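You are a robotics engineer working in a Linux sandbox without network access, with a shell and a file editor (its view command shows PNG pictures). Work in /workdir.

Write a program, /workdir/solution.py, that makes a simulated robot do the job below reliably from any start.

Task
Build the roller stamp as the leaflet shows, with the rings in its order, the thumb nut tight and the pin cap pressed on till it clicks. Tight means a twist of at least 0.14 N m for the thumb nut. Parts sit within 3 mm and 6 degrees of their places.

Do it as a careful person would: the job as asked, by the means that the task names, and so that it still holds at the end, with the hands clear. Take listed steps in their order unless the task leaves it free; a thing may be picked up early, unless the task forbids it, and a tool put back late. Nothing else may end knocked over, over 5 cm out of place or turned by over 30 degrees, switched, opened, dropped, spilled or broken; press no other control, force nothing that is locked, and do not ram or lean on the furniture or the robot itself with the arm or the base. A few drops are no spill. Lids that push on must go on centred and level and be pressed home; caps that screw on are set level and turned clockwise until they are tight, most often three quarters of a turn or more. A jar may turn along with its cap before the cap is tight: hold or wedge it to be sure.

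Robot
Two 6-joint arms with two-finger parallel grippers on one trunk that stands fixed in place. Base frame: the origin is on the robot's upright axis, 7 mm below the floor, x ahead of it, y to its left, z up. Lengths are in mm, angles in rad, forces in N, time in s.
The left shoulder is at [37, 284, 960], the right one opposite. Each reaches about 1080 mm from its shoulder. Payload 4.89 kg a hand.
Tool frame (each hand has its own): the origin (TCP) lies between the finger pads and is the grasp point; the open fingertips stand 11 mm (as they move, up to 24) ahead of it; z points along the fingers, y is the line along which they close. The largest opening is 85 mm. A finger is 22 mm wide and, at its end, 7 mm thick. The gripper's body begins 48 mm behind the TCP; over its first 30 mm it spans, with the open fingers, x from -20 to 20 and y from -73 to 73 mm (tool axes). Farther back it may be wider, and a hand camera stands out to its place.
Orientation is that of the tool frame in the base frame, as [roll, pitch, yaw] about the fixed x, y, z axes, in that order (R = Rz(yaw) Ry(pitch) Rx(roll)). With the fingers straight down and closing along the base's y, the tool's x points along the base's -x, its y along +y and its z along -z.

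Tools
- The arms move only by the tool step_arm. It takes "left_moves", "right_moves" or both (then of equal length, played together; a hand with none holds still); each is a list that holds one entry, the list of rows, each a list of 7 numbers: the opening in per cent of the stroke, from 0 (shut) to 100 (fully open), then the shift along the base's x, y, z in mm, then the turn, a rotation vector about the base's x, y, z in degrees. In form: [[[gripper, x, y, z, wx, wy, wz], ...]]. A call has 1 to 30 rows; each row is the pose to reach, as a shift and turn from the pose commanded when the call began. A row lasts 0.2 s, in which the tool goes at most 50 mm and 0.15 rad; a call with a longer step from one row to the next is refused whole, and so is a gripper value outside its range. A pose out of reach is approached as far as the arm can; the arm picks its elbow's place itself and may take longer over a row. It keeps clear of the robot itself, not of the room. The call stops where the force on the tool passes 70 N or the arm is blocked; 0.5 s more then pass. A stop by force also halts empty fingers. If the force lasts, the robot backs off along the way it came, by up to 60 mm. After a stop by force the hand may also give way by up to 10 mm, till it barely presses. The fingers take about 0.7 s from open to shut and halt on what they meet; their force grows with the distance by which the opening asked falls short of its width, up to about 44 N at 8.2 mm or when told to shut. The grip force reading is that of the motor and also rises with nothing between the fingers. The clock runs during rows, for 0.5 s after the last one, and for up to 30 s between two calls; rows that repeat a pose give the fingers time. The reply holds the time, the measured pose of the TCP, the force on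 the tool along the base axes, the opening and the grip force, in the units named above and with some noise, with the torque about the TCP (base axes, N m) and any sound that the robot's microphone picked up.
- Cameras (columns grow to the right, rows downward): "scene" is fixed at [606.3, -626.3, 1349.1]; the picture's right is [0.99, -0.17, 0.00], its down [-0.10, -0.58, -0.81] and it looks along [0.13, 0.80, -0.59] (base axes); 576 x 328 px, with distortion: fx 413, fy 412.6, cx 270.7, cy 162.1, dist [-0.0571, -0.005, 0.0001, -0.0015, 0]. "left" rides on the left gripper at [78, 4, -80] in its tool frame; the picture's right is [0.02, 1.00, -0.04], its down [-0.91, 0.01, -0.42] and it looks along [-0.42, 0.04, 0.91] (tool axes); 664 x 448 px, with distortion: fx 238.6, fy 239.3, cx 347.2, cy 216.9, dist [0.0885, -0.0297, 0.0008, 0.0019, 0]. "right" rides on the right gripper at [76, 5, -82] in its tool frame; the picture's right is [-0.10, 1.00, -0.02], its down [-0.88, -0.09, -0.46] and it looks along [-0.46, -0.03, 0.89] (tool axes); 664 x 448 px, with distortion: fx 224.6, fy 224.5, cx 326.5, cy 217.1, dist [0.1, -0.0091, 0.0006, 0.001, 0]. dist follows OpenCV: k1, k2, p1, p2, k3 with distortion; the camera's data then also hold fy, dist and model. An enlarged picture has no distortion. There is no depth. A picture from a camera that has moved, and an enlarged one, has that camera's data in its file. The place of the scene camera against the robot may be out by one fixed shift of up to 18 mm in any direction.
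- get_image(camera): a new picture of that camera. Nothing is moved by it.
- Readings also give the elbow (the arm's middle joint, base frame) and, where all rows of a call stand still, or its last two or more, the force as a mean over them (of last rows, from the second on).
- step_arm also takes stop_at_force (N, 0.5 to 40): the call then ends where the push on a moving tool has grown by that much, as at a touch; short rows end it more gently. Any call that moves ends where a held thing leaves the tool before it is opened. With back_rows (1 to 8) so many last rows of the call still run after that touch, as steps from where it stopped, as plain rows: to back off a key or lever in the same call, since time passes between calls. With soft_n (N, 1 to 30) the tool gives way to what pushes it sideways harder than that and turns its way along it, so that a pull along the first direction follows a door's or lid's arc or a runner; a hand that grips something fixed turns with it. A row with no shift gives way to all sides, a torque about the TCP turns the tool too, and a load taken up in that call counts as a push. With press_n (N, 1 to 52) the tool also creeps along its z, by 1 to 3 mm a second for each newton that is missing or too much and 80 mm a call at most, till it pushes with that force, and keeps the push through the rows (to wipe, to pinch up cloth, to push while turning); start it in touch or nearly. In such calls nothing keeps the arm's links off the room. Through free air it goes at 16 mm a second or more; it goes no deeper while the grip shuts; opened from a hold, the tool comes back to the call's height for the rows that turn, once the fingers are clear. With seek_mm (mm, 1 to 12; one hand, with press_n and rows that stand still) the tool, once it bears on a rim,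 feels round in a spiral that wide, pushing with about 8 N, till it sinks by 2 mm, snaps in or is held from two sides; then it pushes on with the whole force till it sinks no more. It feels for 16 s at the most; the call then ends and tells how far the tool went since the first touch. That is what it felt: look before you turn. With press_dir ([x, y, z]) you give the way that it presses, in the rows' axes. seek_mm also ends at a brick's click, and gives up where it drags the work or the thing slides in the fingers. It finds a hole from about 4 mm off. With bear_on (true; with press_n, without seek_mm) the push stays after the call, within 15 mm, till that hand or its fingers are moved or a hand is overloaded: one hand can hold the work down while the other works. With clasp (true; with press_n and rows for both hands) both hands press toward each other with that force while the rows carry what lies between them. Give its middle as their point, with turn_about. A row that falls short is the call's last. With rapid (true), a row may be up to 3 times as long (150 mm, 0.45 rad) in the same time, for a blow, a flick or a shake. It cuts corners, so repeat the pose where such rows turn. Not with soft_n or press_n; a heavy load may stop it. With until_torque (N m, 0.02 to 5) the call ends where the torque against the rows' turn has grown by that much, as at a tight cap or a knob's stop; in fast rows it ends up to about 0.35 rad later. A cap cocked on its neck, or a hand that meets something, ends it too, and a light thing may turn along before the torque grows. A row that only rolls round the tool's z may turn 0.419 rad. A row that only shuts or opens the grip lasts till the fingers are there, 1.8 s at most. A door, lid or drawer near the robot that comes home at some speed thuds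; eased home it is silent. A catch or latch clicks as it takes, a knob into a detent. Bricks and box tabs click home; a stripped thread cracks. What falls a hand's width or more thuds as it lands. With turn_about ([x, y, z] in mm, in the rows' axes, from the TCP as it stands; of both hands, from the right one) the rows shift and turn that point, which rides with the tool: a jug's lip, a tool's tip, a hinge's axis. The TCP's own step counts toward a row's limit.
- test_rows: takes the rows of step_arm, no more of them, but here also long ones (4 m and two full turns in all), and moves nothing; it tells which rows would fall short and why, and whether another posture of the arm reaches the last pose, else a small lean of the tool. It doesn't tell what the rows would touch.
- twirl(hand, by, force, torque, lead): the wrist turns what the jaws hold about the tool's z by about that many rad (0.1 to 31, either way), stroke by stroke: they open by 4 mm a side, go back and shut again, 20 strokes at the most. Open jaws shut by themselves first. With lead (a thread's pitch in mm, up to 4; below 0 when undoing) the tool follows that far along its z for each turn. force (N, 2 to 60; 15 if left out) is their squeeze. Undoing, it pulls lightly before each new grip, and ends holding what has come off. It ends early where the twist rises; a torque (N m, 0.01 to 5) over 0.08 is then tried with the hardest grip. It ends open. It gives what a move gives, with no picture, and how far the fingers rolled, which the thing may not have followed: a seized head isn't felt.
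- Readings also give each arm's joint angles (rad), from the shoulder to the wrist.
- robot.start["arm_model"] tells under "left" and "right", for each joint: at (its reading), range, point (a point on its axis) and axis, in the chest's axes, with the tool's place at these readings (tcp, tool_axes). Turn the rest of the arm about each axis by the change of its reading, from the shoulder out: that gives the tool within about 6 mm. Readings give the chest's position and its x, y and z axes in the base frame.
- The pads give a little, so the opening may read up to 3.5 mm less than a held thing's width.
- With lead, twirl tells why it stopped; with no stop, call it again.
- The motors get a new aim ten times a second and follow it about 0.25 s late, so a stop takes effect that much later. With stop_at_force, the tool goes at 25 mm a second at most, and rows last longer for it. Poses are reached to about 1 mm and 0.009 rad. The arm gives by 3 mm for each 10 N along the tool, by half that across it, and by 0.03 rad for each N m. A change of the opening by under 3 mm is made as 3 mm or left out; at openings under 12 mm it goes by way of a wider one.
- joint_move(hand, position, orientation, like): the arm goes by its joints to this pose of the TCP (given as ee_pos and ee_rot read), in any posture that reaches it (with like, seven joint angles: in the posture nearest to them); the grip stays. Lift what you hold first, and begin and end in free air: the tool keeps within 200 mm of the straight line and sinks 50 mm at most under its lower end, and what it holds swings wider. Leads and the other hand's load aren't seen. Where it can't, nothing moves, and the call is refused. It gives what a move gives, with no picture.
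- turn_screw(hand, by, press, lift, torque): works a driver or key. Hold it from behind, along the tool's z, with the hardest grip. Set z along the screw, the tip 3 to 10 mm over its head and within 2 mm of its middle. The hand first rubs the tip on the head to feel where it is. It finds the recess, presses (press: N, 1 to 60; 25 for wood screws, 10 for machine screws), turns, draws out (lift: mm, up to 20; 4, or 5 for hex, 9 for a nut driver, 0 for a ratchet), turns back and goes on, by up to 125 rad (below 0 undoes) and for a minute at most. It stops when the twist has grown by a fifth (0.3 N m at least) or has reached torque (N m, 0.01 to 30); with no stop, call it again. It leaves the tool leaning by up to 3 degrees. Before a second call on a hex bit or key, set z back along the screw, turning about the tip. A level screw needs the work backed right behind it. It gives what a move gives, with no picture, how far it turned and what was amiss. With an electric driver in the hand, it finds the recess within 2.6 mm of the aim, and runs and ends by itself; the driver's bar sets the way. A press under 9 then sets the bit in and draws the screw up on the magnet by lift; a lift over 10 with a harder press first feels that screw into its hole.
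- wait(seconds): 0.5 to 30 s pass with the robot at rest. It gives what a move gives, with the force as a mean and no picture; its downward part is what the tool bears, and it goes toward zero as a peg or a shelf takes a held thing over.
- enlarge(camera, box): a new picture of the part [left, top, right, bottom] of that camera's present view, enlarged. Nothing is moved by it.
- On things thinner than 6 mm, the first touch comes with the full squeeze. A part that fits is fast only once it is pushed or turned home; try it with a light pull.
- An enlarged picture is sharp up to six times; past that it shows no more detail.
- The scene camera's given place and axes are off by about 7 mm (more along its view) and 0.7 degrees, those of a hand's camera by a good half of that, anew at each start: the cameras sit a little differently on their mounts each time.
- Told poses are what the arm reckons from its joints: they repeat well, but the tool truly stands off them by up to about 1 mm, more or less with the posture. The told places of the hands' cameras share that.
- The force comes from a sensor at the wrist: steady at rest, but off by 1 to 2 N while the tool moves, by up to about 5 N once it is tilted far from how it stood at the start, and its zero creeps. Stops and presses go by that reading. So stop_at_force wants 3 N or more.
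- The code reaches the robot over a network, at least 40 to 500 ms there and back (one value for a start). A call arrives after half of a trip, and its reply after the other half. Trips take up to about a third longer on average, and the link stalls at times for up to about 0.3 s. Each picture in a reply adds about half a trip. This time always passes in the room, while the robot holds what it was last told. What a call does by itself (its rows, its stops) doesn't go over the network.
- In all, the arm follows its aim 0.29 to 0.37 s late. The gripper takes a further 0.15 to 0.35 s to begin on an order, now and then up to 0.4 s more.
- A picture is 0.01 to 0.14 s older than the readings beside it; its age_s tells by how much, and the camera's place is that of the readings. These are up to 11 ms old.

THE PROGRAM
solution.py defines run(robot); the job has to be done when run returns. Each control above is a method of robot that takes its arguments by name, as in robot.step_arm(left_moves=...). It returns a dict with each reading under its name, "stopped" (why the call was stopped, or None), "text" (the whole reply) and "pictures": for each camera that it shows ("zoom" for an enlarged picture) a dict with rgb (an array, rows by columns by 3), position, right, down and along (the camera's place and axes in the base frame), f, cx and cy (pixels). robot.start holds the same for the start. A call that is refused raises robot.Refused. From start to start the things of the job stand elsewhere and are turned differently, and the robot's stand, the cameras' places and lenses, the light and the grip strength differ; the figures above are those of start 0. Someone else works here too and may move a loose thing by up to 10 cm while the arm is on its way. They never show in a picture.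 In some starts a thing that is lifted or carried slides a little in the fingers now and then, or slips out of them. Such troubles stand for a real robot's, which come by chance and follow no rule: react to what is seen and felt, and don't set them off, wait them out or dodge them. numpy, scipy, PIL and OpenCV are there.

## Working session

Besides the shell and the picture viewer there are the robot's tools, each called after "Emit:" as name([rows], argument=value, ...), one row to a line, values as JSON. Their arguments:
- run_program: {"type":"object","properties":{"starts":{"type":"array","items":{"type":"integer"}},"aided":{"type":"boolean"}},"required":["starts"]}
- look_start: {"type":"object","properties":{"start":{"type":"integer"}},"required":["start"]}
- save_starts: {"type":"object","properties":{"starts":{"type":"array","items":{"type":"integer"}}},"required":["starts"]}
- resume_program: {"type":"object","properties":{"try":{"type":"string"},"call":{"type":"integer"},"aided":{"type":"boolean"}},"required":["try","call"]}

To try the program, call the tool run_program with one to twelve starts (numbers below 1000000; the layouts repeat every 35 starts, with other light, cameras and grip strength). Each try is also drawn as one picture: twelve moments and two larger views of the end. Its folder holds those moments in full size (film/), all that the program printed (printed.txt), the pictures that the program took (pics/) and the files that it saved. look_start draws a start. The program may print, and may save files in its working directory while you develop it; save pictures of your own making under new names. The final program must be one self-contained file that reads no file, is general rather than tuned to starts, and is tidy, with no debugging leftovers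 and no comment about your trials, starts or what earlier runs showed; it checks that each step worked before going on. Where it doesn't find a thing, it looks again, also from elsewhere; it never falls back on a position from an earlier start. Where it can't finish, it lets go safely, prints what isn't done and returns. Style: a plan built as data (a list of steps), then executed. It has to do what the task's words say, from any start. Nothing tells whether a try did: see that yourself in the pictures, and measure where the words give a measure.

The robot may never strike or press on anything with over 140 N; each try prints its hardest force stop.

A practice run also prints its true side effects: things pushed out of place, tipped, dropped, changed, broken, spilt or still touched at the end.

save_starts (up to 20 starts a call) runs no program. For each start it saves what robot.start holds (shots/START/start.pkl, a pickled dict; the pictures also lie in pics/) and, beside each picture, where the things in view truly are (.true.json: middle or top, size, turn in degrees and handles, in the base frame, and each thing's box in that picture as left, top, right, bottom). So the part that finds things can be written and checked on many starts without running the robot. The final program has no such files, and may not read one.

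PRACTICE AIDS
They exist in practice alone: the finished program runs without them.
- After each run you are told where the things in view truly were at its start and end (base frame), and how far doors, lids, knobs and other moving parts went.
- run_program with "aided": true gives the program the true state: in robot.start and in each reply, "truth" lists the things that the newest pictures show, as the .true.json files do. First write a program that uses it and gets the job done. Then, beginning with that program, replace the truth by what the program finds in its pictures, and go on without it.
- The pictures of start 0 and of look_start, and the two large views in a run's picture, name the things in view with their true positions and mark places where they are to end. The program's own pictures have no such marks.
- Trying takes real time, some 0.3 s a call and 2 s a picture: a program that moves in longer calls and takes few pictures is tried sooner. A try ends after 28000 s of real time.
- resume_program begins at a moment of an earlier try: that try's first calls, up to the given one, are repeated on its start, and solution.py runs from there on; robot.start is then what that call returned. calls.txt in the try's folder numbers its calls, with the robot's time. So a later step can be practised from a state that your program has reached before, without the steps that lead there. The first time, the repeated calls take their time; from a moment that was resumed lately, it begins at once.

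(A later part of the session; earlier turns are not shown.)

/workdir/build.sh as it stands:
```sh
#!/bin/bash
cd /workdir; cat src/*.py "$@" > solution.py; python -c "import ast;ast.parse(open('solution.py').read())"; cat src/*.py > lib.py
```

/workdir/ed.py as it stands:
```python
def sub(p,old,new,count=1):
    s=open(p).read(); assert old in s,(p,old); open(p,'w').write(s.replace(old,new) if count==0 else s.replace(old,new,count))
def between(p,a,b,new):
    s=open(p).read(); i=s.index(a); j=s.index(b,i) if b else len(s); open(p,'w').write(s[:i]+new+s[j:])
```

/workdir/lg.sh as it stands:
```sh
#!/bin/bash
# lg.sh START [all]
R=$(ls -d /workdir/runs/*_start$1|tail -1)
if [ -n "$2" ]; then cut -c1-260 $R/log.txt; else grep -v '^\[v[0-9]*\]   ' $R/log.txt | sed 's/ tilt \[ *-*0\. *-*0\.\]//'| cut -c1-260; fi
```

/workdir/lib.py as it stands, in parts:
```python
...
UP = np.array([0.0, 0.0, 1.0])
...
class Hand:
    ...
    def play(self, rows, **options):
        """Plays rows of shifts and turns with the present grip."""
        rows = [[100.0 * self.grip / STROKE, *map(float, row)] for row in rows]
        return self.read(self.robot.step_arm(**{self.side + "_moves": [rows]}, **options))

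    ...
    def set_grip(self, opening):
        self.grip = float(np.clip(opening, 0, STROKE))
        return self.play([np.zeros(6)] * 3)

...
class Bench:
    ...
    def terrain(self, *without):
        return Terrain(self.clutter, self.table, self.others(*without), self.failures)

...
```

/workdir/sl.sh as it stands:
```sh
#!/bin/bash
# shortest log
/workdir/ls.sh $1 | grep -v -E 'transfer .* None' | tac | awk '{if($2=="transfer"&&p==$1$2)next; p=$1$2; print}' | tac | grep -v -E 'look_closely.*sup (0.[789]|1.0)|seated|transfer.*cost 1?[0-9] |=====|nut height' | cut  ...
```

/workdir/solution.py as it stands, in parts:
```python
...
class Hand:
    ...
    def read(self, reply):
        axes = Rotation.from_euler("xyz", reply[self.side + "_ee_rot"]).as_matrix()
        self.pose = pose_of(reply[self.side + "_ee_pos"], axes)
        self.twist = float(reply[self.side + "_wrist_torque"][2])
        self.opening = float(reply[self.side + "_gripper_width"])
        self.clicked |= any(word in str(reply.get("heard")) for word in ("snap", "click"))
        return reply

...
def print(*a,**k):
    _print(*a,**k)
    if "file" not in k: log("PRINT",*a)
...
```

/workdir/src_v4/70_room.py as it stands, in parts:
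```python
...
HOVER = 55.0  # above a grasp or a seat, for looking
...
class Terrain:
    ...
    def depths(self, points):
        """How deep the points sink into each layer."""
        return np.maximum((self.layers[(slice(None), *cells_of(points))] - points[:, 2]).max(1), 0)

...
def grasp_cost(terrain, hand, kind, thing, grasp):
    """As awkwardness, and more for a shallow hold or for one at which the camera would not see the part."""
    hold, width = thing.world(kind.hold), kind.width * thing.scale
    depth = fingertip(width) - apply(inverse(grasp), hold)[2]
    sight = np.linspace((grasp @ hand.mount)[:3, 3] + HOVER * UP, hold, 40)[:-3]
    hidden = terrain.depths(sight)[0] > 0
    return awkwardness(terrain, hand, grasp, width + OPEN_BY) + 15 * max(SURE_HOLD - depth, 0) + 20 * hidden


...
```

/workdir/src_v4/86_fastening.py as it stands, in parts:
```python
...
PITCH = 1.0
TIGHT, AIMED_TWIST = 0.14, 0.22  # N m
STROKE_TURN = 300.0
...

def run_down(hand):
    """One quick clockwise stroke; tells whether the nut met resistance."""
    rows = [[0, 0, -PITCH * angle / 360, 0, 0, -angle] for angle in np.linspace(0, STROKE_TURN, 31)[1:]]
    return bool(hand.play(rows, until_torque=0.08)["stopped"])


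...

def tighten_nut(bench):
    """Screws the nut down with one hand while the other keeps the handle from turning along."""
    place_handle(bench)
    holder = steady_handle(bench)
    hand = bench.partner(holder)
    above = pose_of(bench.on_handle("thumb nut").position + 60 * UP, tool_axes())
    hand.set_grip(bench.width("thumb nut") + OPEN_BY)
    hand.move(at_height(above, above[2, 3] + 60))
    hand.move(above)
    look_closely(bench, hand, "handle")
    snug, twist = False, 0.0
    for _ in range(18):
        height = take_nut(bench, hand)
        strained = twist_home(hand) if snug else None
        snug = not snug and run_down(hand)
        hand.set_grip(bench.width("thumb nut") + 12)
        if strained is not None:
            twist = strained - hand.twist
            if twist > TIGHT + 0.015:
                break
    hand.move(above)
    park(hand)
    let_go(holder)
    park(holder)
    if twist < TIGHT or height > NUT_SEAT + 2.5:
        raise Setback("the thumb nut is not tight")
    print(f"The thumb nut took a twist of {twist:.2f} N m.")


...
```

```bash
cd /workdir && python - <<'EOF'
from ed import *
between('src/86_fastening.py','def run_down(hand):','def tighten_nut(bench):','''def quick_stroke(hand, angle, twist):
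    """Turns clockwise along the thread; tells whether the nut resisted with that twist."""
    rows = [[0, 0, -PITCH * turned / 360, 0, 0, -turned] for turned in np.arange(10, angle + 1, 10)]
    return bool(hand.play(rows, until_torque=twist)["stopped"])


def twist_home(hand):
    """Turns on in small steps with the hardest grip, reading the twist at rest after each; gives the greatest.

    Pads that slip short of the aimed twist get a little farther with a quick stroke.
    """
    hand.set_grip(0)
    readings = [hand.twist]
    while len(readings) < 30 and max(readings) - readings[0] < AIMED_TWIST:
        hand.play([[0, 0, 0, 0, 0, -3]] * 3)
        readings.append(hand.twist)
    if max(readings) - readings[0] < 0.9 * AIMED_TWIST:
        quick_stroke(hand, STROKE_TURN / 2, 0.9 * AIMED_TWIST)
    return max(*readings, hand.twist)


''')
sub('src/86_fastening.py','snug = not snug and run_down(hand)','snug = not snug and quick_stroke(hand, STROKE_TURN, SNUG)')
sub('src/86_fastening.py','TIGHT, AIMED_TWIST = 0.14, 0.22  # N m','SNUG, TIGHT, AIMED_TWIST = 0.08, 0.14, 0.22  # N m')
sub('src/86_fastening.py','twist = strained - hand.twist','twist = max(twist, strained - hand.twist)')
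EOF
sed -n 30,90p src/86_fastening.py; ./build.sh dev/rec.py dev/trace.py; ./sl.sh 318 | tail -32; ./sl.sh 340 | tail -22
```

```text
    height = bench.loose["handle"].local(nut.position)[2]
    bench.note_mounted("thumb nut", AXLE, height, nut.yaw)
    hand.move(grasp_on(KINDS["thumb nut"], nut, axes, UP), FINE, stride=10.0)
    hand.set_grip(bench.width("thumb nut") - SQUEEZE)
    if not hand.grips:
        raise Setback("the fingers did not close on the thumb nut")
    return height


def quick_stroke(hand, angle, twist):
    """Turns clockwise along the thread; tells whether the nut resisted with that twist."""
    rows = [[0, 0, -PITCH * turned / 360, 0, 0, -turned] for turned in np.arange(10, angle + 1, 10)]
    return bool(hand.play(rows, until_torque=twist)["stopped"])


def twist_home(hand):
    """Turns on in small steps with the hardest grip, reading the twist at rest after each; gives the greatest.

    Pads that slip short of the aimed twist get a little farther with a quick stroke.
    """
    hand.set_grip(0)
    readings = [hand.twist]
    while len(readings) < 30 and max(readings) - readings[0] < AIMED_TWIST:
        hand.play([[0, 0, 0, 0, 0, -3]] * 3)
        readings.append(hand.twist)
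    if max(readings) - readings[0] < 0.9 * AIMED_TWIST:
        quick_stroke(hand, STROKE_TURN / 2, 0.9 * AIMED_TWIST)
    return max(*readings, hand.twist)


def tighten_nut(bench):
    """Screws the nut down with one hand while the other keeps the handle from turning along."""
    place_handle(bench)
    holder = steady_handle(bench)
    hand = bench.partner(holder)
    above = pose_of(bench.on_handle("thumb nut").position + 60 * UP, tool_axes())
    hand.set_grip(bench.width("thumb nut") + OPEN_BY)
    hand.move(at_height(above, above[2, 3] + 60))
    hand.move(above)
    look_closely(bench, hand, "handle")
    snug, twist = False, 0.0
    for _ in range(18):
        height = take_nut(bench, hand)
        strained = twist_home(hand) if snug else None
        snug = not snug and quick_stroke(hand, STROKE_TURN, SNUG)
        hand.set_grip(bench.width("thumb nut") + 12)
        if strained is not None:
            twist = max(twist, strained - hand.twist)
            if twist > TIGHT + 0.015:
                break
    hand.move(above)
    park(hand)
    let_go(holder)
    park(holder)
    if twist < TIGHT or height > NUT_SEAT + 2.5:
        raise Setback("the thumb nut is not tight")
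    print(f"The thumb nut took a twist of {twist:.2f} N m.")


def press_cap(bench):
    """Presses on the cap with the shut fingertips, a little harder each time, till it clicks."""
[v2] pads left [-4.8 -0.4 -0.1] sup 0.84
[v4] pads left [-0.1 0.3 -0.4] sup 0.994
[v6] pads right [ 1.2 3.0 -3.5] sup 0.96
[v8] pads right [-0.3 0. 0.0] sup 0.991
[v14] stock: table 743.0 scale 1.0 true 1.0 missing set()
[v16] transfer handle ('right', '[849.7 -34.0 771.0] yaw 159.9', '[729.3 71.8 770.0] yaw 110.0 tilt [0. 0.]', 'w26 cost 20 awk 4.1 2.5')
[v16] MOVED handle [878.0, -44.0, 782.0] [932.0, -53.0, 782.0] call 37 hand at 53
[v17] PRINT Setback in the step 'lay the handle where both hands can work on it': the handle is no longer where it was.
[v23] transfer handle ('left', '[900.9 -42.9 770.5] yaw 160.0 tilt [18.4 -6.7]', '[728.3 89.3 770.5] yaw 110.0 tilt [ 6.7 -18.4]', 'w26 cost 23 awk 4.4 3.7')
[v26] transfer hub ('left', '[901.5 63.5 793.7] yaw 164.1 tilt [ 9.5 -2.7]', '[747.2 240. 792.9] yaw 180.0 tilt [ 9.9 -0. ]', 'w18 cost 23 awk 2.9 1.3')
[v37] PRINT Setback in the step 'put ring 1 on the hub': the right hand was stopped: stopped in row 1 (right hand): the held thing left the tool; the commanded pose is no
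[v47] inspect blue ring spot [792. -66. 759.0] score 0.8 middle [798.4 -67.2 748.8 ] tilt 0.0 foot 743.0 TRUE [799. -67.] z [742.0, 754.0] yaw -45.0
[v75] transfer side disc ('right', '[ 950.7 -186.8 769.3] yaw -120.3 tilt [ 9.8 16.9]', '[ 836.2 -270. 768.9] yaw 180.0 tilt [19.6 -0. ]', 'w40 cost 40 awk 5.0 2.5')
[v102] twist 0.2 grip 24.5 23.4
[v102] PRINT The thumb nut took a twist of 0.2 N m.
[v104] transfer ink roller ('right', '[ 824.2 -179.9 796.2] yaw -179.5', '[761.9 -4.4 806.1] yaw -75.0 tilt [-0. 0.]', 'w24 cost 32 awk 0.1 31.7')
[v113] look_closely pin cap [784.0 164.1 743.1 ] yaw -11.4 sup 0.6 newest 0.9 TRUE [785. 165.] z [742.0, 757.0] yaw -24.0
[v122] PRINT The roller stamp is built, with its rings in the order blue, green, yellow, red.
[v2] pads left [ 3.2 -3.5 -3.9] sup 0.922
[v4] pads left [-0.1 0.1 0.1] sup 0.983
[v6] pads right [ 2.2 -2.5 -0.7] sup 0.983
[v8] pads right [-0.1 0.1 0.0] sup 0.996
[v14] stock: table 730.8 scale 1.0 true 1.0 missing set()
[v16] transfer handle ('left', '[888.7 92.5 758.7] yaw 176.0 tilt [ 9.9 -0.6]', '[735. -28.6 757.7] yaw 90.0 tilt [-0. -9.9]', 'w26 cost 24 awk 2.5 4.5')
[v19] transfer hub ('left', '[961.1 192.6 780.9] yaw -177.4 tilt [19.5 0.9 ]', '[819.5 165. 780.2] yaw -180.0 tilt [19.6 0. ]', 'w18 cost 23 awk 3.8 2.7')
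[v28] transfer red ring ('left', '[858.8 -20.0 755.1] yaw 158.8 tilt [ 9.2 -3.5]', '[806.9 136.1 755.1 ] yaw 160.0 tilt [ 9.3 -3.4 ]', 'w48 cost 21 awk 2.8 1.4')
[v30] look_closely red ring [862.1 -20.9 731.4 ] yaw -1.8 sup 0.6 newest 0.6 TRUE [863. -21.] z [731.0, 742.0] yaw -122.0
[v67] transfer thumb nut ('right', '[943.2 -14.5 758.1] yaw -161.1 tilt [27.1 9.2]', '[ 803.5 -136.7 757.9] yaw -165.0 tilt [27.6 7.4]', 'w25 cost 26 awk 5.2 3.8')
[v87] twist 0.2 grip 24.3 23.5
[v87] PRINT The thumb nut took a twist of 0.2 N m.
[v96] PRINT Setback in the step 'set the pin cap on the pin': the pin cap is no longer where it was.
[v104] inspect pin cap spot [783. -12. 740.9] score 0.5 middle [784.9 -9.9 738.2] tilt 0.0 foot 730.8 TRUE [785. -10.] z [731.0, 745.0] yaw 6.0
[v115] PRINT The roller stamp is built, with its rings in the order red, green, yellow, blue.
```

```bash
cd /workdir && python - <<'EOF'
from ed import *
sub('src/86_fastening.py','quick_stroke(hand, STROKE_TURN / 2, 0.9 * AIMED_TWIST)','quick_stroke(hand, STROKE_TURN / 2, readings[0] + AIMED_TWIST - hand.twist)')
EOF
./build.sh dev/rec.py dev/trace.py; ./lg.sh 340 | grep 'pin cap' | cut -c1-200; python vf.py 340 95 96 104 107 108 109; cat stats.py; python stats.py runs/030_* runs/037_* | cut -c1-200
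```

```text
[v94] ===== 12 set the pin cap on the pin call 429 real 1092
[v94] transfer pin cap ('left', '[783.51 -10.05 758.  ] yaw 148.2', '[734.67  67.69 822.1 ] yaw 90.0 tilt [0. 0.]', 'w15 cost 6 awk 4.1 2.4')
[v95] look_closely pin cap [784.24  -9.76 731.45] yaw -1.8  sup 0.855  TRUE [785. -10.] z [731.0, 745.0] yaw 6.0
[v96] look_closely pin cap [784.23  -9.76 731.46] yaw -1.8  sup 0.855 newest 0.00 TRUE [785. -10.] z [731.0, 745.0] yaw 6.0
[v96] PRINT Setback in the step 'set the pin cap on the pin': the pin cap is no longer where it was.
[v104] inspect pin cap spot [783.  -12.  740.9] score 0.571 middle [784.91  -9.98 738.25] tilt 0.0 foot 730.897 TRUE [785. -10.] z [731.0, 745.0] yaw 6.0
[v104] transfer pin cap ('right', '[784.91  -9.98 757.88] yaw -28.5', '[734.67  67.69 822.1 ] yaw -90.0 tilt [-0. -0.]', 'w15 cost 7 awk 4.2 2.9')
[v105] look_closely pin cap [784.18 -10.27 731.43] yaw 1.5  sup 0.934  TRUE [785. -10.] z [731.0, 745.0] yaw 6.0
[v106] look_closely pin cap [784.24 -10.15 731.48] yaw 1.5  sup 0.9 newest 0.89 TRUE [785. -10.] z [731.0, 745.0] yaw 6.0
[v109] look_at_load pin cap [734.79  95.81 830.06] yaw -60.2 tilt [-0.21 -0.25]  sup 0.701 in hand [ 0.24  0.01 27.24] TRUE [735.  96.] z [829.0, 844.0] yaw -56.0
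[v111] is_seated pin cap [735.2   67.95 795.48] yaw 0.0 tilt [-0.02 -0.04]  sup 0.915  TRUE [735.  68.] z [794.0, 808.0] yaw -56.0
[v111] ===== 13 press the pin cap on till it clicks call 485 real 1177
[v113] look_at_mounted pin cap [735.17  67.8  795.82] yaw -0.3  sup 0.899  TRUE [735.  68.] z [794.0, 808.0] yaw -56.0
[v115] look_at_mounted pin cap [735.21  67.38 795.11] yaw -0.5  sup 0.936  TRUE [735.  68.] z [792.0, 807.0] yaw -56.0
import re,glob,sys,collections,numpy as np
np.set_printoptions(precision=2,suppress=True,linewidth=200)
S=collections.defaultdict(list); Z=collections.defaultdict(list); L=collections.defaultdict(list)
for r in sys.argv[1:]:
    last=None
    for l in open(r+'/log.txt'):
        m=re.match(r'\[v(\d+)\] (look_\w+|is_seated) ([a-z ]+) \[.* sup ([\d.]+) *(newest [\d.]+)?',l)
        if m:
            n='ring' if 'ring' in m[3] else m[3]; last=n
            S[(m[2]+('2' if m[5] else ''),n)].append((float(m[5][7:] if m[5] else m[4]),r.split('start')[1]+':'+m[1]))
        m=re.match(r'\[v(\d+)\] (seated|slid) True \[(.*)\]',l)
        if m: (Z if m[2]=='seated' else L)[last].append(list(map(float,m[3].split())))
for k,v in sorted(S.items()):
    v.sort(); print(*k,len(v),'med %.2f'%v[len(v)//2][0],' '.join('%.2f@%s'%x for x in v[:3]))
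for k in Z:
    z=np.array(Z[k]); l=np.array(L[k]); print(k,'seated z',z[:,2].min(),np.median(z[:,2]).round(2),z[:,2].max(),'norm %.1f'%np.linalg.norm(z,axis=1).max(),'slid z',l[:,2].min(),np.median(l[:,2]).round(2),l[:,2].max())
is_seated hub 17 med 0.95 0.82@171:24 0.87@166:36 0.88@340:28
is_seated ink roller 18 med 0.92 0.16@168:111 0.77@318:111 0.82@174:87
is_seated pin cap 17 med 0.90 0.82@168:135 0.83@321:94 0.86@330:105
is_seated ring 75 med 0.93 0.16@168:31 0.19@318:39 0.25@168:45
is_seated side disc 17 med 0.99 0.97@174:59 0.98@155:87 0.98@167:61
is_seated thumb nut 17 med 0.89 0.84@172:68 0.86@359:84 0.86@357:82
look_at_load hub 17 med 0.91 0.77@166:34 0.80@171:22 0.85@168:22
look_at_load ink roller 17 med 0.83 0.68@155:111 0.73@330:96 0.75@174:85
look_at_load pin cap 17 med 0.78 0.64@168:133 0.64@330:103 0.66@321:92
look_at_load ring 70 med 0.93 0.83@357:66 0.86@172:31 0.86@166:62
look_at_load side disc 17 med 0.93 0.88@171:57 0.89@174:57 0.90@318:82
look_at_load thumb nut 17 med 0.88 0.85@168:93 0.86@359:82 0.87@166:76
look_at_mounted handle 85 med 0.85 0.56@359:74 0.58@357:79 0.60@172:65
look_at_mounted hub 70 med 0.94 0.73@168:71 0.78@168:64 0.79@174:35
look_at_mounted pin cap 34 med 0.92 0.82@168:137 0.82@330:107 0.83@321:96
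look_at_mounted thumb nut 151 med 0.89 0.80@168:103 0.80@168:99 0.81@155:97
look_closely handle 420 med 0.71 0.17@307:17 0.22@318:17 0.51@321:93
look_closely hub 22 med 0.95 0.92@6307:20 0.92@318:29 0.92@174:18
look_closely ink roller 22 med 0.94 0.88@357:94 0.91@166:91 0.92@340:88
look_closely pin cap 20 med 0.88 0.76@357:101 0.81@359:104 0.82@174:88
look_closely ring 92 med 0.95 0.07@155:55 0.09@330:34 0.90@172:48
look_closely side disc 19 med 1.00 0.97@340:61 0.99@155:81 0.99@318:78
look_closely thumb nut 19 med 0.91 0.87@155:88 0.87@166:72 0.88@359:78
look_closely2 handle 17 med 0.82 0.47@340:18 0.73@152:18 0.74@330:18
look_closely2 hub 22 med 0.94 0.38@166:19 0.76@340:23 0.83@172:19
look_closely2 ink roller 22 med 0.89 0.79@171:78 0.81@357:95 0.82@340:89
look_closely2 pin cap 20 med 0.92 0.00@340:96 0.80@357:102 0.81@168:128
look_closely2 ring 90 med 0.95 0.63@340:30 0.69@152:28 0.78@166:59
look_closely2 side disc 19 med 0.95 0.61@172:56 0.70@318:77 0.70@330:67
look_closely2 thumb nut 19 med 0.87 0.82@321:65 0.83@155:89 0.84@166:73
hub seated z -0.32 0.42 1.22 norm 1.3 slid z -2.74 -0.93 0.92
ring seated z 0.24 0.84 1.71 norm 1.7 slid z -1.46 -0.12 1.61
side disc seated z -0.35 0.04 1.15 norm 1.3 slid z -2.72 -0.34 1.34
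thumb nut seated z -1.82 0.63 1.67 norm 2.0 slid z -2.75 -1.48 2.12
ink roller seated z -1.19 -0.4 0.44 norm 1.3 slid z -2.62 -1.75 1.13
pin cap seated z 0.51 1.28 2.18 norm 2.3 slid z -1.54 0.77 2.5
```

View /workdir/m2.png

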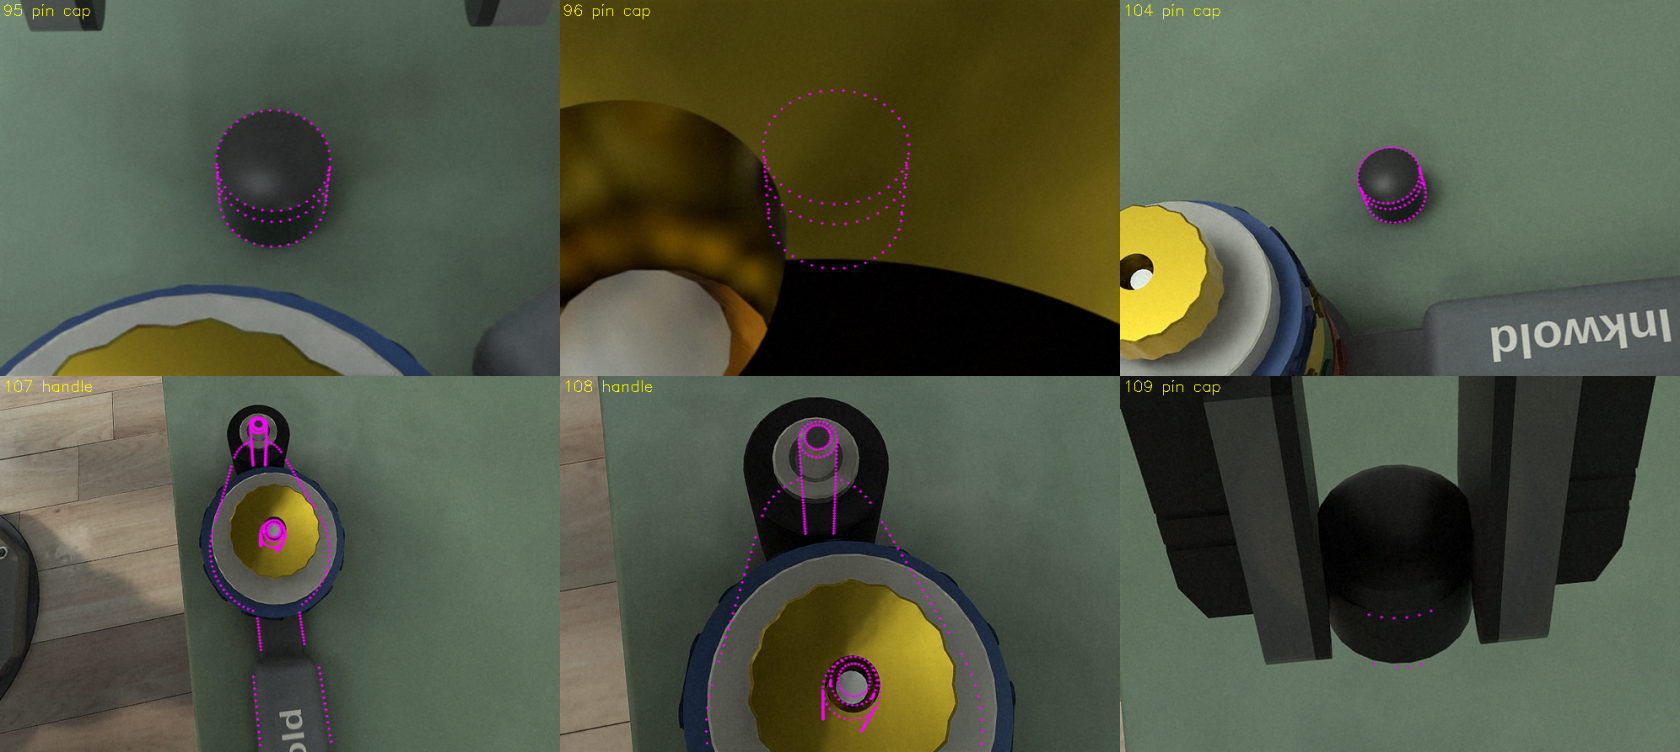

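```bash
cd /workdir && python - <<'EOF'
from ed import *
sub('src/70_room.py','''    sight = np.linspace((grasp @ hand.mount)[:3, 3] + HOVER * UP, hold, 40)[:-3]
    hidden = terrain.depths(sight)[0] > 0
''','''    eye = (grasp @ hand.mount @ hand.correction)[:3, 3]
    hidden = sum(terrain.depths(np.linspace(eye + rise * UP, hold, 40)[:-3])[0] > 0 for rise in (0, HOVER))
''')
sub('src/70_room.py','+ 20 * hidden','+ 15 * hidden')
EOF
./build.sh dev/rec.py dev/trace.py; cat t_all.py | head -50; timeout 550 python t_all.py runs/037_start340 runs/037_start318 runs/030_start152 runs/030_start166 2>&1 | cut -c1-200 | tail -30
```

```text
from t_plan import *
lib.look_closely=lambda *a:None
def pick(b,name,t):
    b.t=t; t.hand.load=t.thing.at(inverse(t.grasp)@t.thing.pose); p=(t.release@t.hand.load.pose)
    print(f'| {name} c{t.cost:.0f} ->({p[0,3]:.0f},{p[1,3]:.0f})'+(f' yaw {heading(p[:3,0]):.0f}' if name=='handle' else ''),end=' ')
lib.pick_up=pick
for r in sys.argv[1:]:
    b=bench_of(r+'/state_2.pkl'); print(r[9:],end=' '); t0=time.time()
    try:
        place_handle(b); costs=[]
        for name,post,h in [('hub',AXLE,8)]+[(c+' ring',AXLE,11.5+11*i) for i,c in enumerate(b.order)]+[('side disc',AXLE,56),('thumb nut',AXLE,70.5),('ink roller',PIN,8),('pin cap',PIN,59)]:
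            t=way_to_seat(b,name,post,h); costs.append(int(t.cost)); del b.loose[name]; b.note_mounted(name,post,min(h,64.5),0)
            if name=='thumb nut': place_handle(b)
        print(costs,'%.0fs'%(time.time()-t0),flush=True)
    except Setback as e: print('FAIL',e)
start340 | handle c24 ->(735,30) yaw 90 | hub c23 ->(825,165) | red ring c21 ->(810,135) | blue ring c18 ->(810,-135) | thumb nut c26 ->(810,-135) [5, 1, 1, 1, 1, 0, 0, 15, 7] 14s
start318 | handle c20 ->(750,15) yaw -70 | hub c23 ->(750,240) | side disc c40 ->(840,-270) | ink roller c19 ->(825,-180) [5, 2, 1, 3, 1, 1, 0, 13, 3] 7s
start152 | side disc c17 ->(765,-180) | handle c39 ->(705,-15) yaw -90 | green ring c21 ->(840,-225) | ink roller c27 ->(810,-135) | pin cap c23 ->(840,-225) [6, 1, 1, 1, 1, 0, 0, 14, 2] 16s
start166 | handle c22 ->(750,-15) yaw 100 | hub c22 ->(825,-195) [6, 1, 1, 2, 1, 1, 1, 30, 5] 6s
```

```bash
cd /workdir && (timeout 570 python t_all.py runs/027_* runs/028_* runs/037_start3[0235]* > a1.txt 2>&1 & timeout 570 python t_all.py runs/029_* runs/030_* > a2.txt 2>&1; wait); cat a1.txt a2.txt | sed 's/ ->([-0-9,]*)//g; s/ yaw -\?[0-9]*//g' | cut -c1-170
```

```text
start1 | handle c31 | hub c23 [5, 2, 2, 1, 1, 2, 1, 14, 2] 6s
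start13 | handle c23 | hub c20 [5, 3, 3, 1, 2, 1, 0, 14, 2] 5s
start24 | handle c13 [5, 1, 1, 0, 2, 0, 0, 15, 2] 5s
start8 | handle c26 [6, 1, 1, 1, 1, 1, 0, 34, 3] 5s
start140 | handle c11 | pin cap c19 [7, 2, 1, 1, 1, 2, 0, 30, 4] 6s
start143 | handle c20 | hub c23 | side disc c33 | ink roller c19 [5, 2, 1, 3, 1, 1, 0, 13, 3] 8s
start144 | handle c10 | green ring c18 [5, 3, 2, 1, 1, 0, 0, 15, 2] 6s
start146 | handle c15 | thumb nut c21 [5, 1, 1, 0, 1, 2, 0, 15, 2] 5s
start147 | handle c11 | yellow ring c22 [5, 1, 3, 0, 0, 0, 0, 12, 3] 4s
start149 | handle c11 | hub c20 | red ring c20 [6, 1, 0, 0, 1, 0, 1, 15, 2] 5s
start150 | handle c22 | green ring c19 | thumb nut c23 [7, 1, 1, 3, 1, 0, 0, 14, 4] 7s
start151 | handle c31 | yellow ring c19 [5, 3, 0, 1, 0, 0, 0, 12, 17] 5s
start307 | handle c31 | yellow ring c24 [6, 3, 1, 1, 3, 1, 0, 32, 4] 6s
start321 | handle c15 | thumb nut c21 [5, 1, 1, 0, 1, 2, 0, 15, 2] 5s
start330 | handle c19 | red ring c28 [5, 1, 1, 3, 1, 1, 3, 14, 2] 4s
start357 | handle c11 | yellow ring c22 [5, 1, 3, 0, 0, 0, 0, 11, 2] 4s
start359 | handle c11 | hub c20 | red ring c20 [6, 1, 0, 0, 1, 0, 1, 15, 2] 4s
start152 | side disc c17 | handle c39 | green ring c21 | ink roller c27 | pin cap c23 [6, 1, 1, 1, 1, 0, 0, 14, 2] 18s
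start154 | handle c14 | yellow ring c24 | ink roller c17 | pin cap c24 [6, 1, 1, 1, 0, 2, 0, 14, 7] 7s
start155 | handle c19 | red ring c28 [5, 2, 1, 3, 2, 1, 6, 14, 2] 5s
start156 | handle c50 [6, 2, 1, 4, 1, 0, 1, 32, 8] 4s
start158 | handle c16 | side disc c26 [6, 2, 1, 3, 2, 1, 0, 31, 4] 6s
start159 | handle c26 | pin cap c22 [5, 3, 0, 1, 1, 1, 0, 14, 3] 5s
start160 | handle c12 | yellow ring c19 | ink roller c24 | pin cap c20 [5, 3, 1, 1, 1, 0, 1, 14, 2] 7s
start162 | handle c12 | thumb nut c20 [6, 4, 1, 0, 1, 1, 0, 15, 4] 5s
start163 | handle c10 | yellow ring c21 [7, 1, 1, 1, 1, 0, 0, 16, 3] 5s
start165 | handle c24 | hub c23 | red ring c21 | blue ring c18 | thumb nut c26 [5, 1, 1, 1, 1, 0, 0, 14, 8] 14s
start152 | side disc c17 | handle c39 | green ring c21 | ink roller c27 | pin cap c23 [6, 1, 1, 1, 1, 0, 0, 14, 2] 16s
start155 | handle c19 | red ring c28 [5, 2, 1, 3, 2, 1, 6, 14, 2] 4s
start166 | handle c22 | hub c22 [6, 1, 1, 2, 1, 1, 1, 30, 5] 5s
start167 | handle c31 | yellow ring c22 [5, 2, 1, 1, 2, 1, 1, 14, 6] 6s
start168 | handle c20 | pin cap c23 [5, 1, 2, 1, 1, 1, 1, 28, 2] 6s
start170 | handle c12 | red ring c20 [6, 2, 1, 1, 2, 3, 1, 27, 7] 6s
start171 | handle c18 | ink roller c23 [6, 3, 1, 1, 1, 2, 0, 35, 6] 8s
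start172 | handle c21 | green ring c24 [5, 0, 1, 0, 0, 0, 0, 15, 8] 4s
start174 | handle c38 | ink roller c24 [5, 3, 1, 1, 1, 2, 0, 12, 2] 8s
```

Emit:
run_program(starts=[6307,159,340], aided=true)

```text
start 6307: the program ran to its end; ended at 833 s after 452 calls; force stops 0; side effects: none; picture: runs/039_start6307/film.png
truly, at the start (base frame, mm): roller stamp handle middle [725.0, -101.0, 771.0], turned -7.0 degrees; roller hub middle [752.0, 62.0, 757.0], turned -109.0 degrees; green dot ring middle [723.0, -168.0, 737.0], turned 147.0 degrees; red heart ring middle [908.0, -175.0, 737.0], turned -25.0 degrees; yellow paw ring middle [877.0, 33.0, 737.0], turned 71.0 degrees; blue bone ring middle [651.0, -371.0, 737.0], turned -101.0 degrees; side disc middle [620.0, -222.0, 736.0], turned 46.0 degrees; ink roller middle [679.0, -276.0, 758.0], turned 132.0 degrees; thumb nut middle [614.0, -119.0, 739.0], turned 25.0 degrees; pin cap middle [743.0, 235.0, 739.0], turned -176.0 degrees; battery lamp middle [651.0, 207.0, 766.0], turned -110.0 degrees; light box lid middle [848.0, 154.0, 746.0], turned -104.0 degrees
truly, at the end (base frame, mm): roller stamp handle middle [690.0, -17.0, 771.0], turned -59.0 degrees; roller hub middle [706.0, -45.0, 765.0], turned -136.0 degrees; green dot ring middle [706.0, -45.0, 750.0], turned -136.0 degrees; red heart ring middle [706.0, -45.0, 761.0], turned 44.0 degrees; yellow paw ring middle [706.0, -45.0, 773.0], turned -16.0 degrees; blue bone ring middle [706.0, -45.0, 785.0], turned -136.0 degrees; side disc middle [707.0, -45.0, 795.0], turned 33.0 degrees; ink roller middle [726.0, -79.0, 766.0], turned -116.0 degrees; thumb nut middle [706.0, -45.0, 807.0], turned 150.0 degrees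; pin cap middle [727.0, -79.0, 800.0], turned 132.0 degrees; red kennel layer middle [714.0, 473.0, 775.0], turned -90.0 degrees; green grass layer middle [742.0, 473.0, 775.0], turned -90.0 degrees; battery lamp middle [651.0, 207.0, 766.0], turned -110.0 degrees; teal tree layer middle [770.0, 473.0, 775.0], turned -90.0 degrees; white diffuser middle [798.0, 473.0, 775.0], turned -90.0 degrees; yellow baby t-shirt middle [774.0, -537.0, 754.0], its own corners (two of the hem, then the upper outer ends) [[743.0, -582.0, 733.0], [717.0, -519.0, 733.0], [748.0, -487.0, 732.0], [834.0, -620.0, 732.0]], the middle of its top edge [769.0, -507.0, 761.0], 28% lying open
Setback in the step 'put ring 2 on the hub': the red ring is no longer where it was.
The thumb nut took a twist of 0.16 N m.
The roller stamp is built, with its rings in the order green, red, yellow, blue.

start 159: the program ran to its end; ended at 877 s after 462 calls; force stops 0; side effects: none; picture: runs/039_start159/film.png
truly, at the start (base frame, mm): roller stamp handle middle [856.0, -20.0, 779.0], turned 149.0 degrees; roller hub middle [709.0, 130.0, 765.0], turned 36.0 degrees; green dot ring middle [901.0, -147.0, 747.0], turned 124.0 degrees; red heart ring middle [687.0, 42.0, 747.0], turned -120.0 degrees; yellow paw ring middle [716.0, -57.0, 747.0], turned -27.0 degrees; blue bone ring middle [817.0, -153.0, 747.0], turned 174.0 degrees; side disc middle [802.0, 109.0, 745.0], turned 88.0 degrees; ink roller middle [737.0, -241.0, 766.0], turned -143.0 degrees; thumb nut middle [728.0, -123.0, 748.0], turned 71.0 degrees; pin cap middle [903.0, 130.0, 748.0], turned 114.0 degrees; battery lamp middle [684.0, 211.0, 776.0], turned -75.0 degrees; light box lid middle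 [860.0, 223.0, 756.0], turned -94.0 degrees
truly, at the end (base frame, mm): roller stamp handle middle [659.0, -165.0, 779.0], turned 90.0 degrees; roller hub middle [658.0, -134.0, 773.0], turned 60.0 degrees; green dot ring middle [658.0, -134.0, 759.0], turned -180.0 degrees; red heart ring middle [658.0, -134.0, 770.0], turned -180.0 degrees; yellow paw ring middle [658.0, -134.0, 781.0], turned -59.0 degrees; blue bone ring middle [658.0, -134.0, 792.0], turned -119.0 degrees; side disc middle [659.0, -134.0, 801.0], turned 87.0 degrees; ink roller middle [659.0, -96.0, 774.0], turned -55.0 degrees; thumb nut middle [659.0, -134.0, 814.0], turned 83.0 degrees; pin cap middle [659.0, -96.0, 807.0], turned -167.0 degrees; battery lamp middle [684.0, 211.0, 776.0], turned -75.0 degrees; red kennel layer middle [734.0, 525.0, 785.0], turned -83.0 degrees; green grass layer middle [762.0, 528.0, 785.0], turned -83.0 degrees; teal tree layer middle [790.0, 531.0, 785.0], turned -83.0 degrees; white diffuser middle [818.0, 535.0, 785.0], turned -83.0 degrees; yellow baby t-shirt middle [826.0, -496.0, 764.0], its own corners (two of the hem, then the upper outer ends) [[797.0, -542.0, 743.0], [769.0, -481.0, 743.0], [799.0, -447.0, 742.0], [890.0, -577.0, 742.0]], the middle of its top edge [820.0, -467.0, 771.0], 28% lying open
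Setback in the step 'put ring 1 on the hub': the green ring is no longer where it was.
The thumb nut took a twist of 0.17 N m.
The roller stamp is built, with its rings in the order green, red, yellow, blue.

start 340: the program ran to its end; ended at 837 s after 453 calls; force stops 0; side effects: none; picture: runs/039_start340/film.png
truly, at the start (base frame, mm): roller stamp handle middle [864.0, 95.0, 770.0], turned 176.0 degrees; roller hub middle [967.0, 193.0, 756.0], turned -178.0 degrees; red heart ring middle [863.0, -21.0, 736.0], turned -122.0 degrees; green dot ring middle [809.0, -135.0, 736.0], turned -145.0 degrees; yellow paw ring middle [855.0, 255.0, 736.0], turned 59.0 degrees; blue bone ring middle [897.0, -86.0, 736.0], turned 51.0 degrees; side disc middle [730.0, 164.0, 735.0], turned 91.0 degrees; ink roller middle [775.0, 300.0, 757.0], turned 28.0 degrees; thumb nut middle [951.0, -12.0, 738.0], turned -2.0 degrees; pin cap middle [785.0, -10.0, 738.0], turned 6.0 degrees; battery lamp middle [720.0, 404.0, 767.0], turned -87.0 degrees; light box lid middle [877.0, 383.0, 746.0], turned -97.0 degrees
truly, at the end (base frame, mm): roller stamp handle middle [736.0, -4.0, 770.0], turned 89.0 degrees; roller hub middle [737.0, 28.0, 764.0], turned 164.0 degrees; red heart ring middle [737.0, 28.0, 749.0], turned 164.0 degrees; green dot ring middle [737.0, 28.0, 761.0], turned -76.0 degrees; yellow paw ring middle [737.0, 29.0, 772.0], turned 44.0 degrees; blue bone ring middle [737.0, 28.0, 784.0], turned 104.0 degrees; side disc middle [737.0, 29.0, 794.0], turned 45.0 degrees; ink roller middle [737.0, 68.0, 765.0], turned -67.0 degrees; thumb nut middle [737.0, 29.0, 807.0], turned -97.0 degrees; pin cap middle [737.0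, 68.0, 800.0], turned -67.0 degrees; battery lamp middle [720.0, 404.0, 767.0], turned -87.0 degrees; red kennel layer middle [735.0, 688.0, 777.0], turned -86.0 degrees; light box lid middle [877.0, 383.0, 746.0], turned -97.0 degrees
The thumb nut took a twist of 0.20 N m.
The roller stamp is built, with its rings in the order red, green, yellow, blue.
```

```bash
cd /workdir && ./build.sh && rm -rf src_v5 && cp -r src src_v5 && python - <<'EOF'
import ast,re,collections
s=open('solution.py').read(); t=ast.parse(s)
words=collections.Counter(re.findall(r'[A-Za-z_]\w*',s))
names=[n.name for n in ast.walk(t) if isinstance(n,(ast.FunctionDef,ast.ClassDef))]+[n.id for n in ast.walk(t) if isinstance(n,ast.Name) and isinstance(n.ctx,ast.Store)]+[(a.asname or a.name) for n in ast.walk(t) if isinstance(n,(ast.Import,ast.ImportFrom)) for a in n.names]
print('used once:',sorted({n for n in names if words[n]<2}))
print('longest line',max(map(len,s.split('\n'))), 'lines',s.count('\n'))
EOF
grep -n -i -E 'open\(|pickle|truth|trial|debug|todo|sleep' solution.py; grep -n 'print(' solution.py; grep -c -i crack runs/039_*/log.txt
```

```text
used once: ['run']
longest line 130 lines 1846
883:def footprint(thing, half=36):
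1762:    print(f"The thumb nut took a twist of {twist:.2f} N m.")
1830:            print(f"Setback in the step '{step.text}': {mishap}.")
1836:                print(f"Setback in clearing the hands: {mishap}.")
1844:            print("Not done: " + "; ".join(left.text for left in PLAN[number:]) + ".")
1846:    print("The roller stamp is built, with its rings in the order " + ", ".join(bench.order) + ".")
runs/039_start159/log.txt:0
runs/039_start340/log.txt:0
runs/039_start6307/log.txt:0
```

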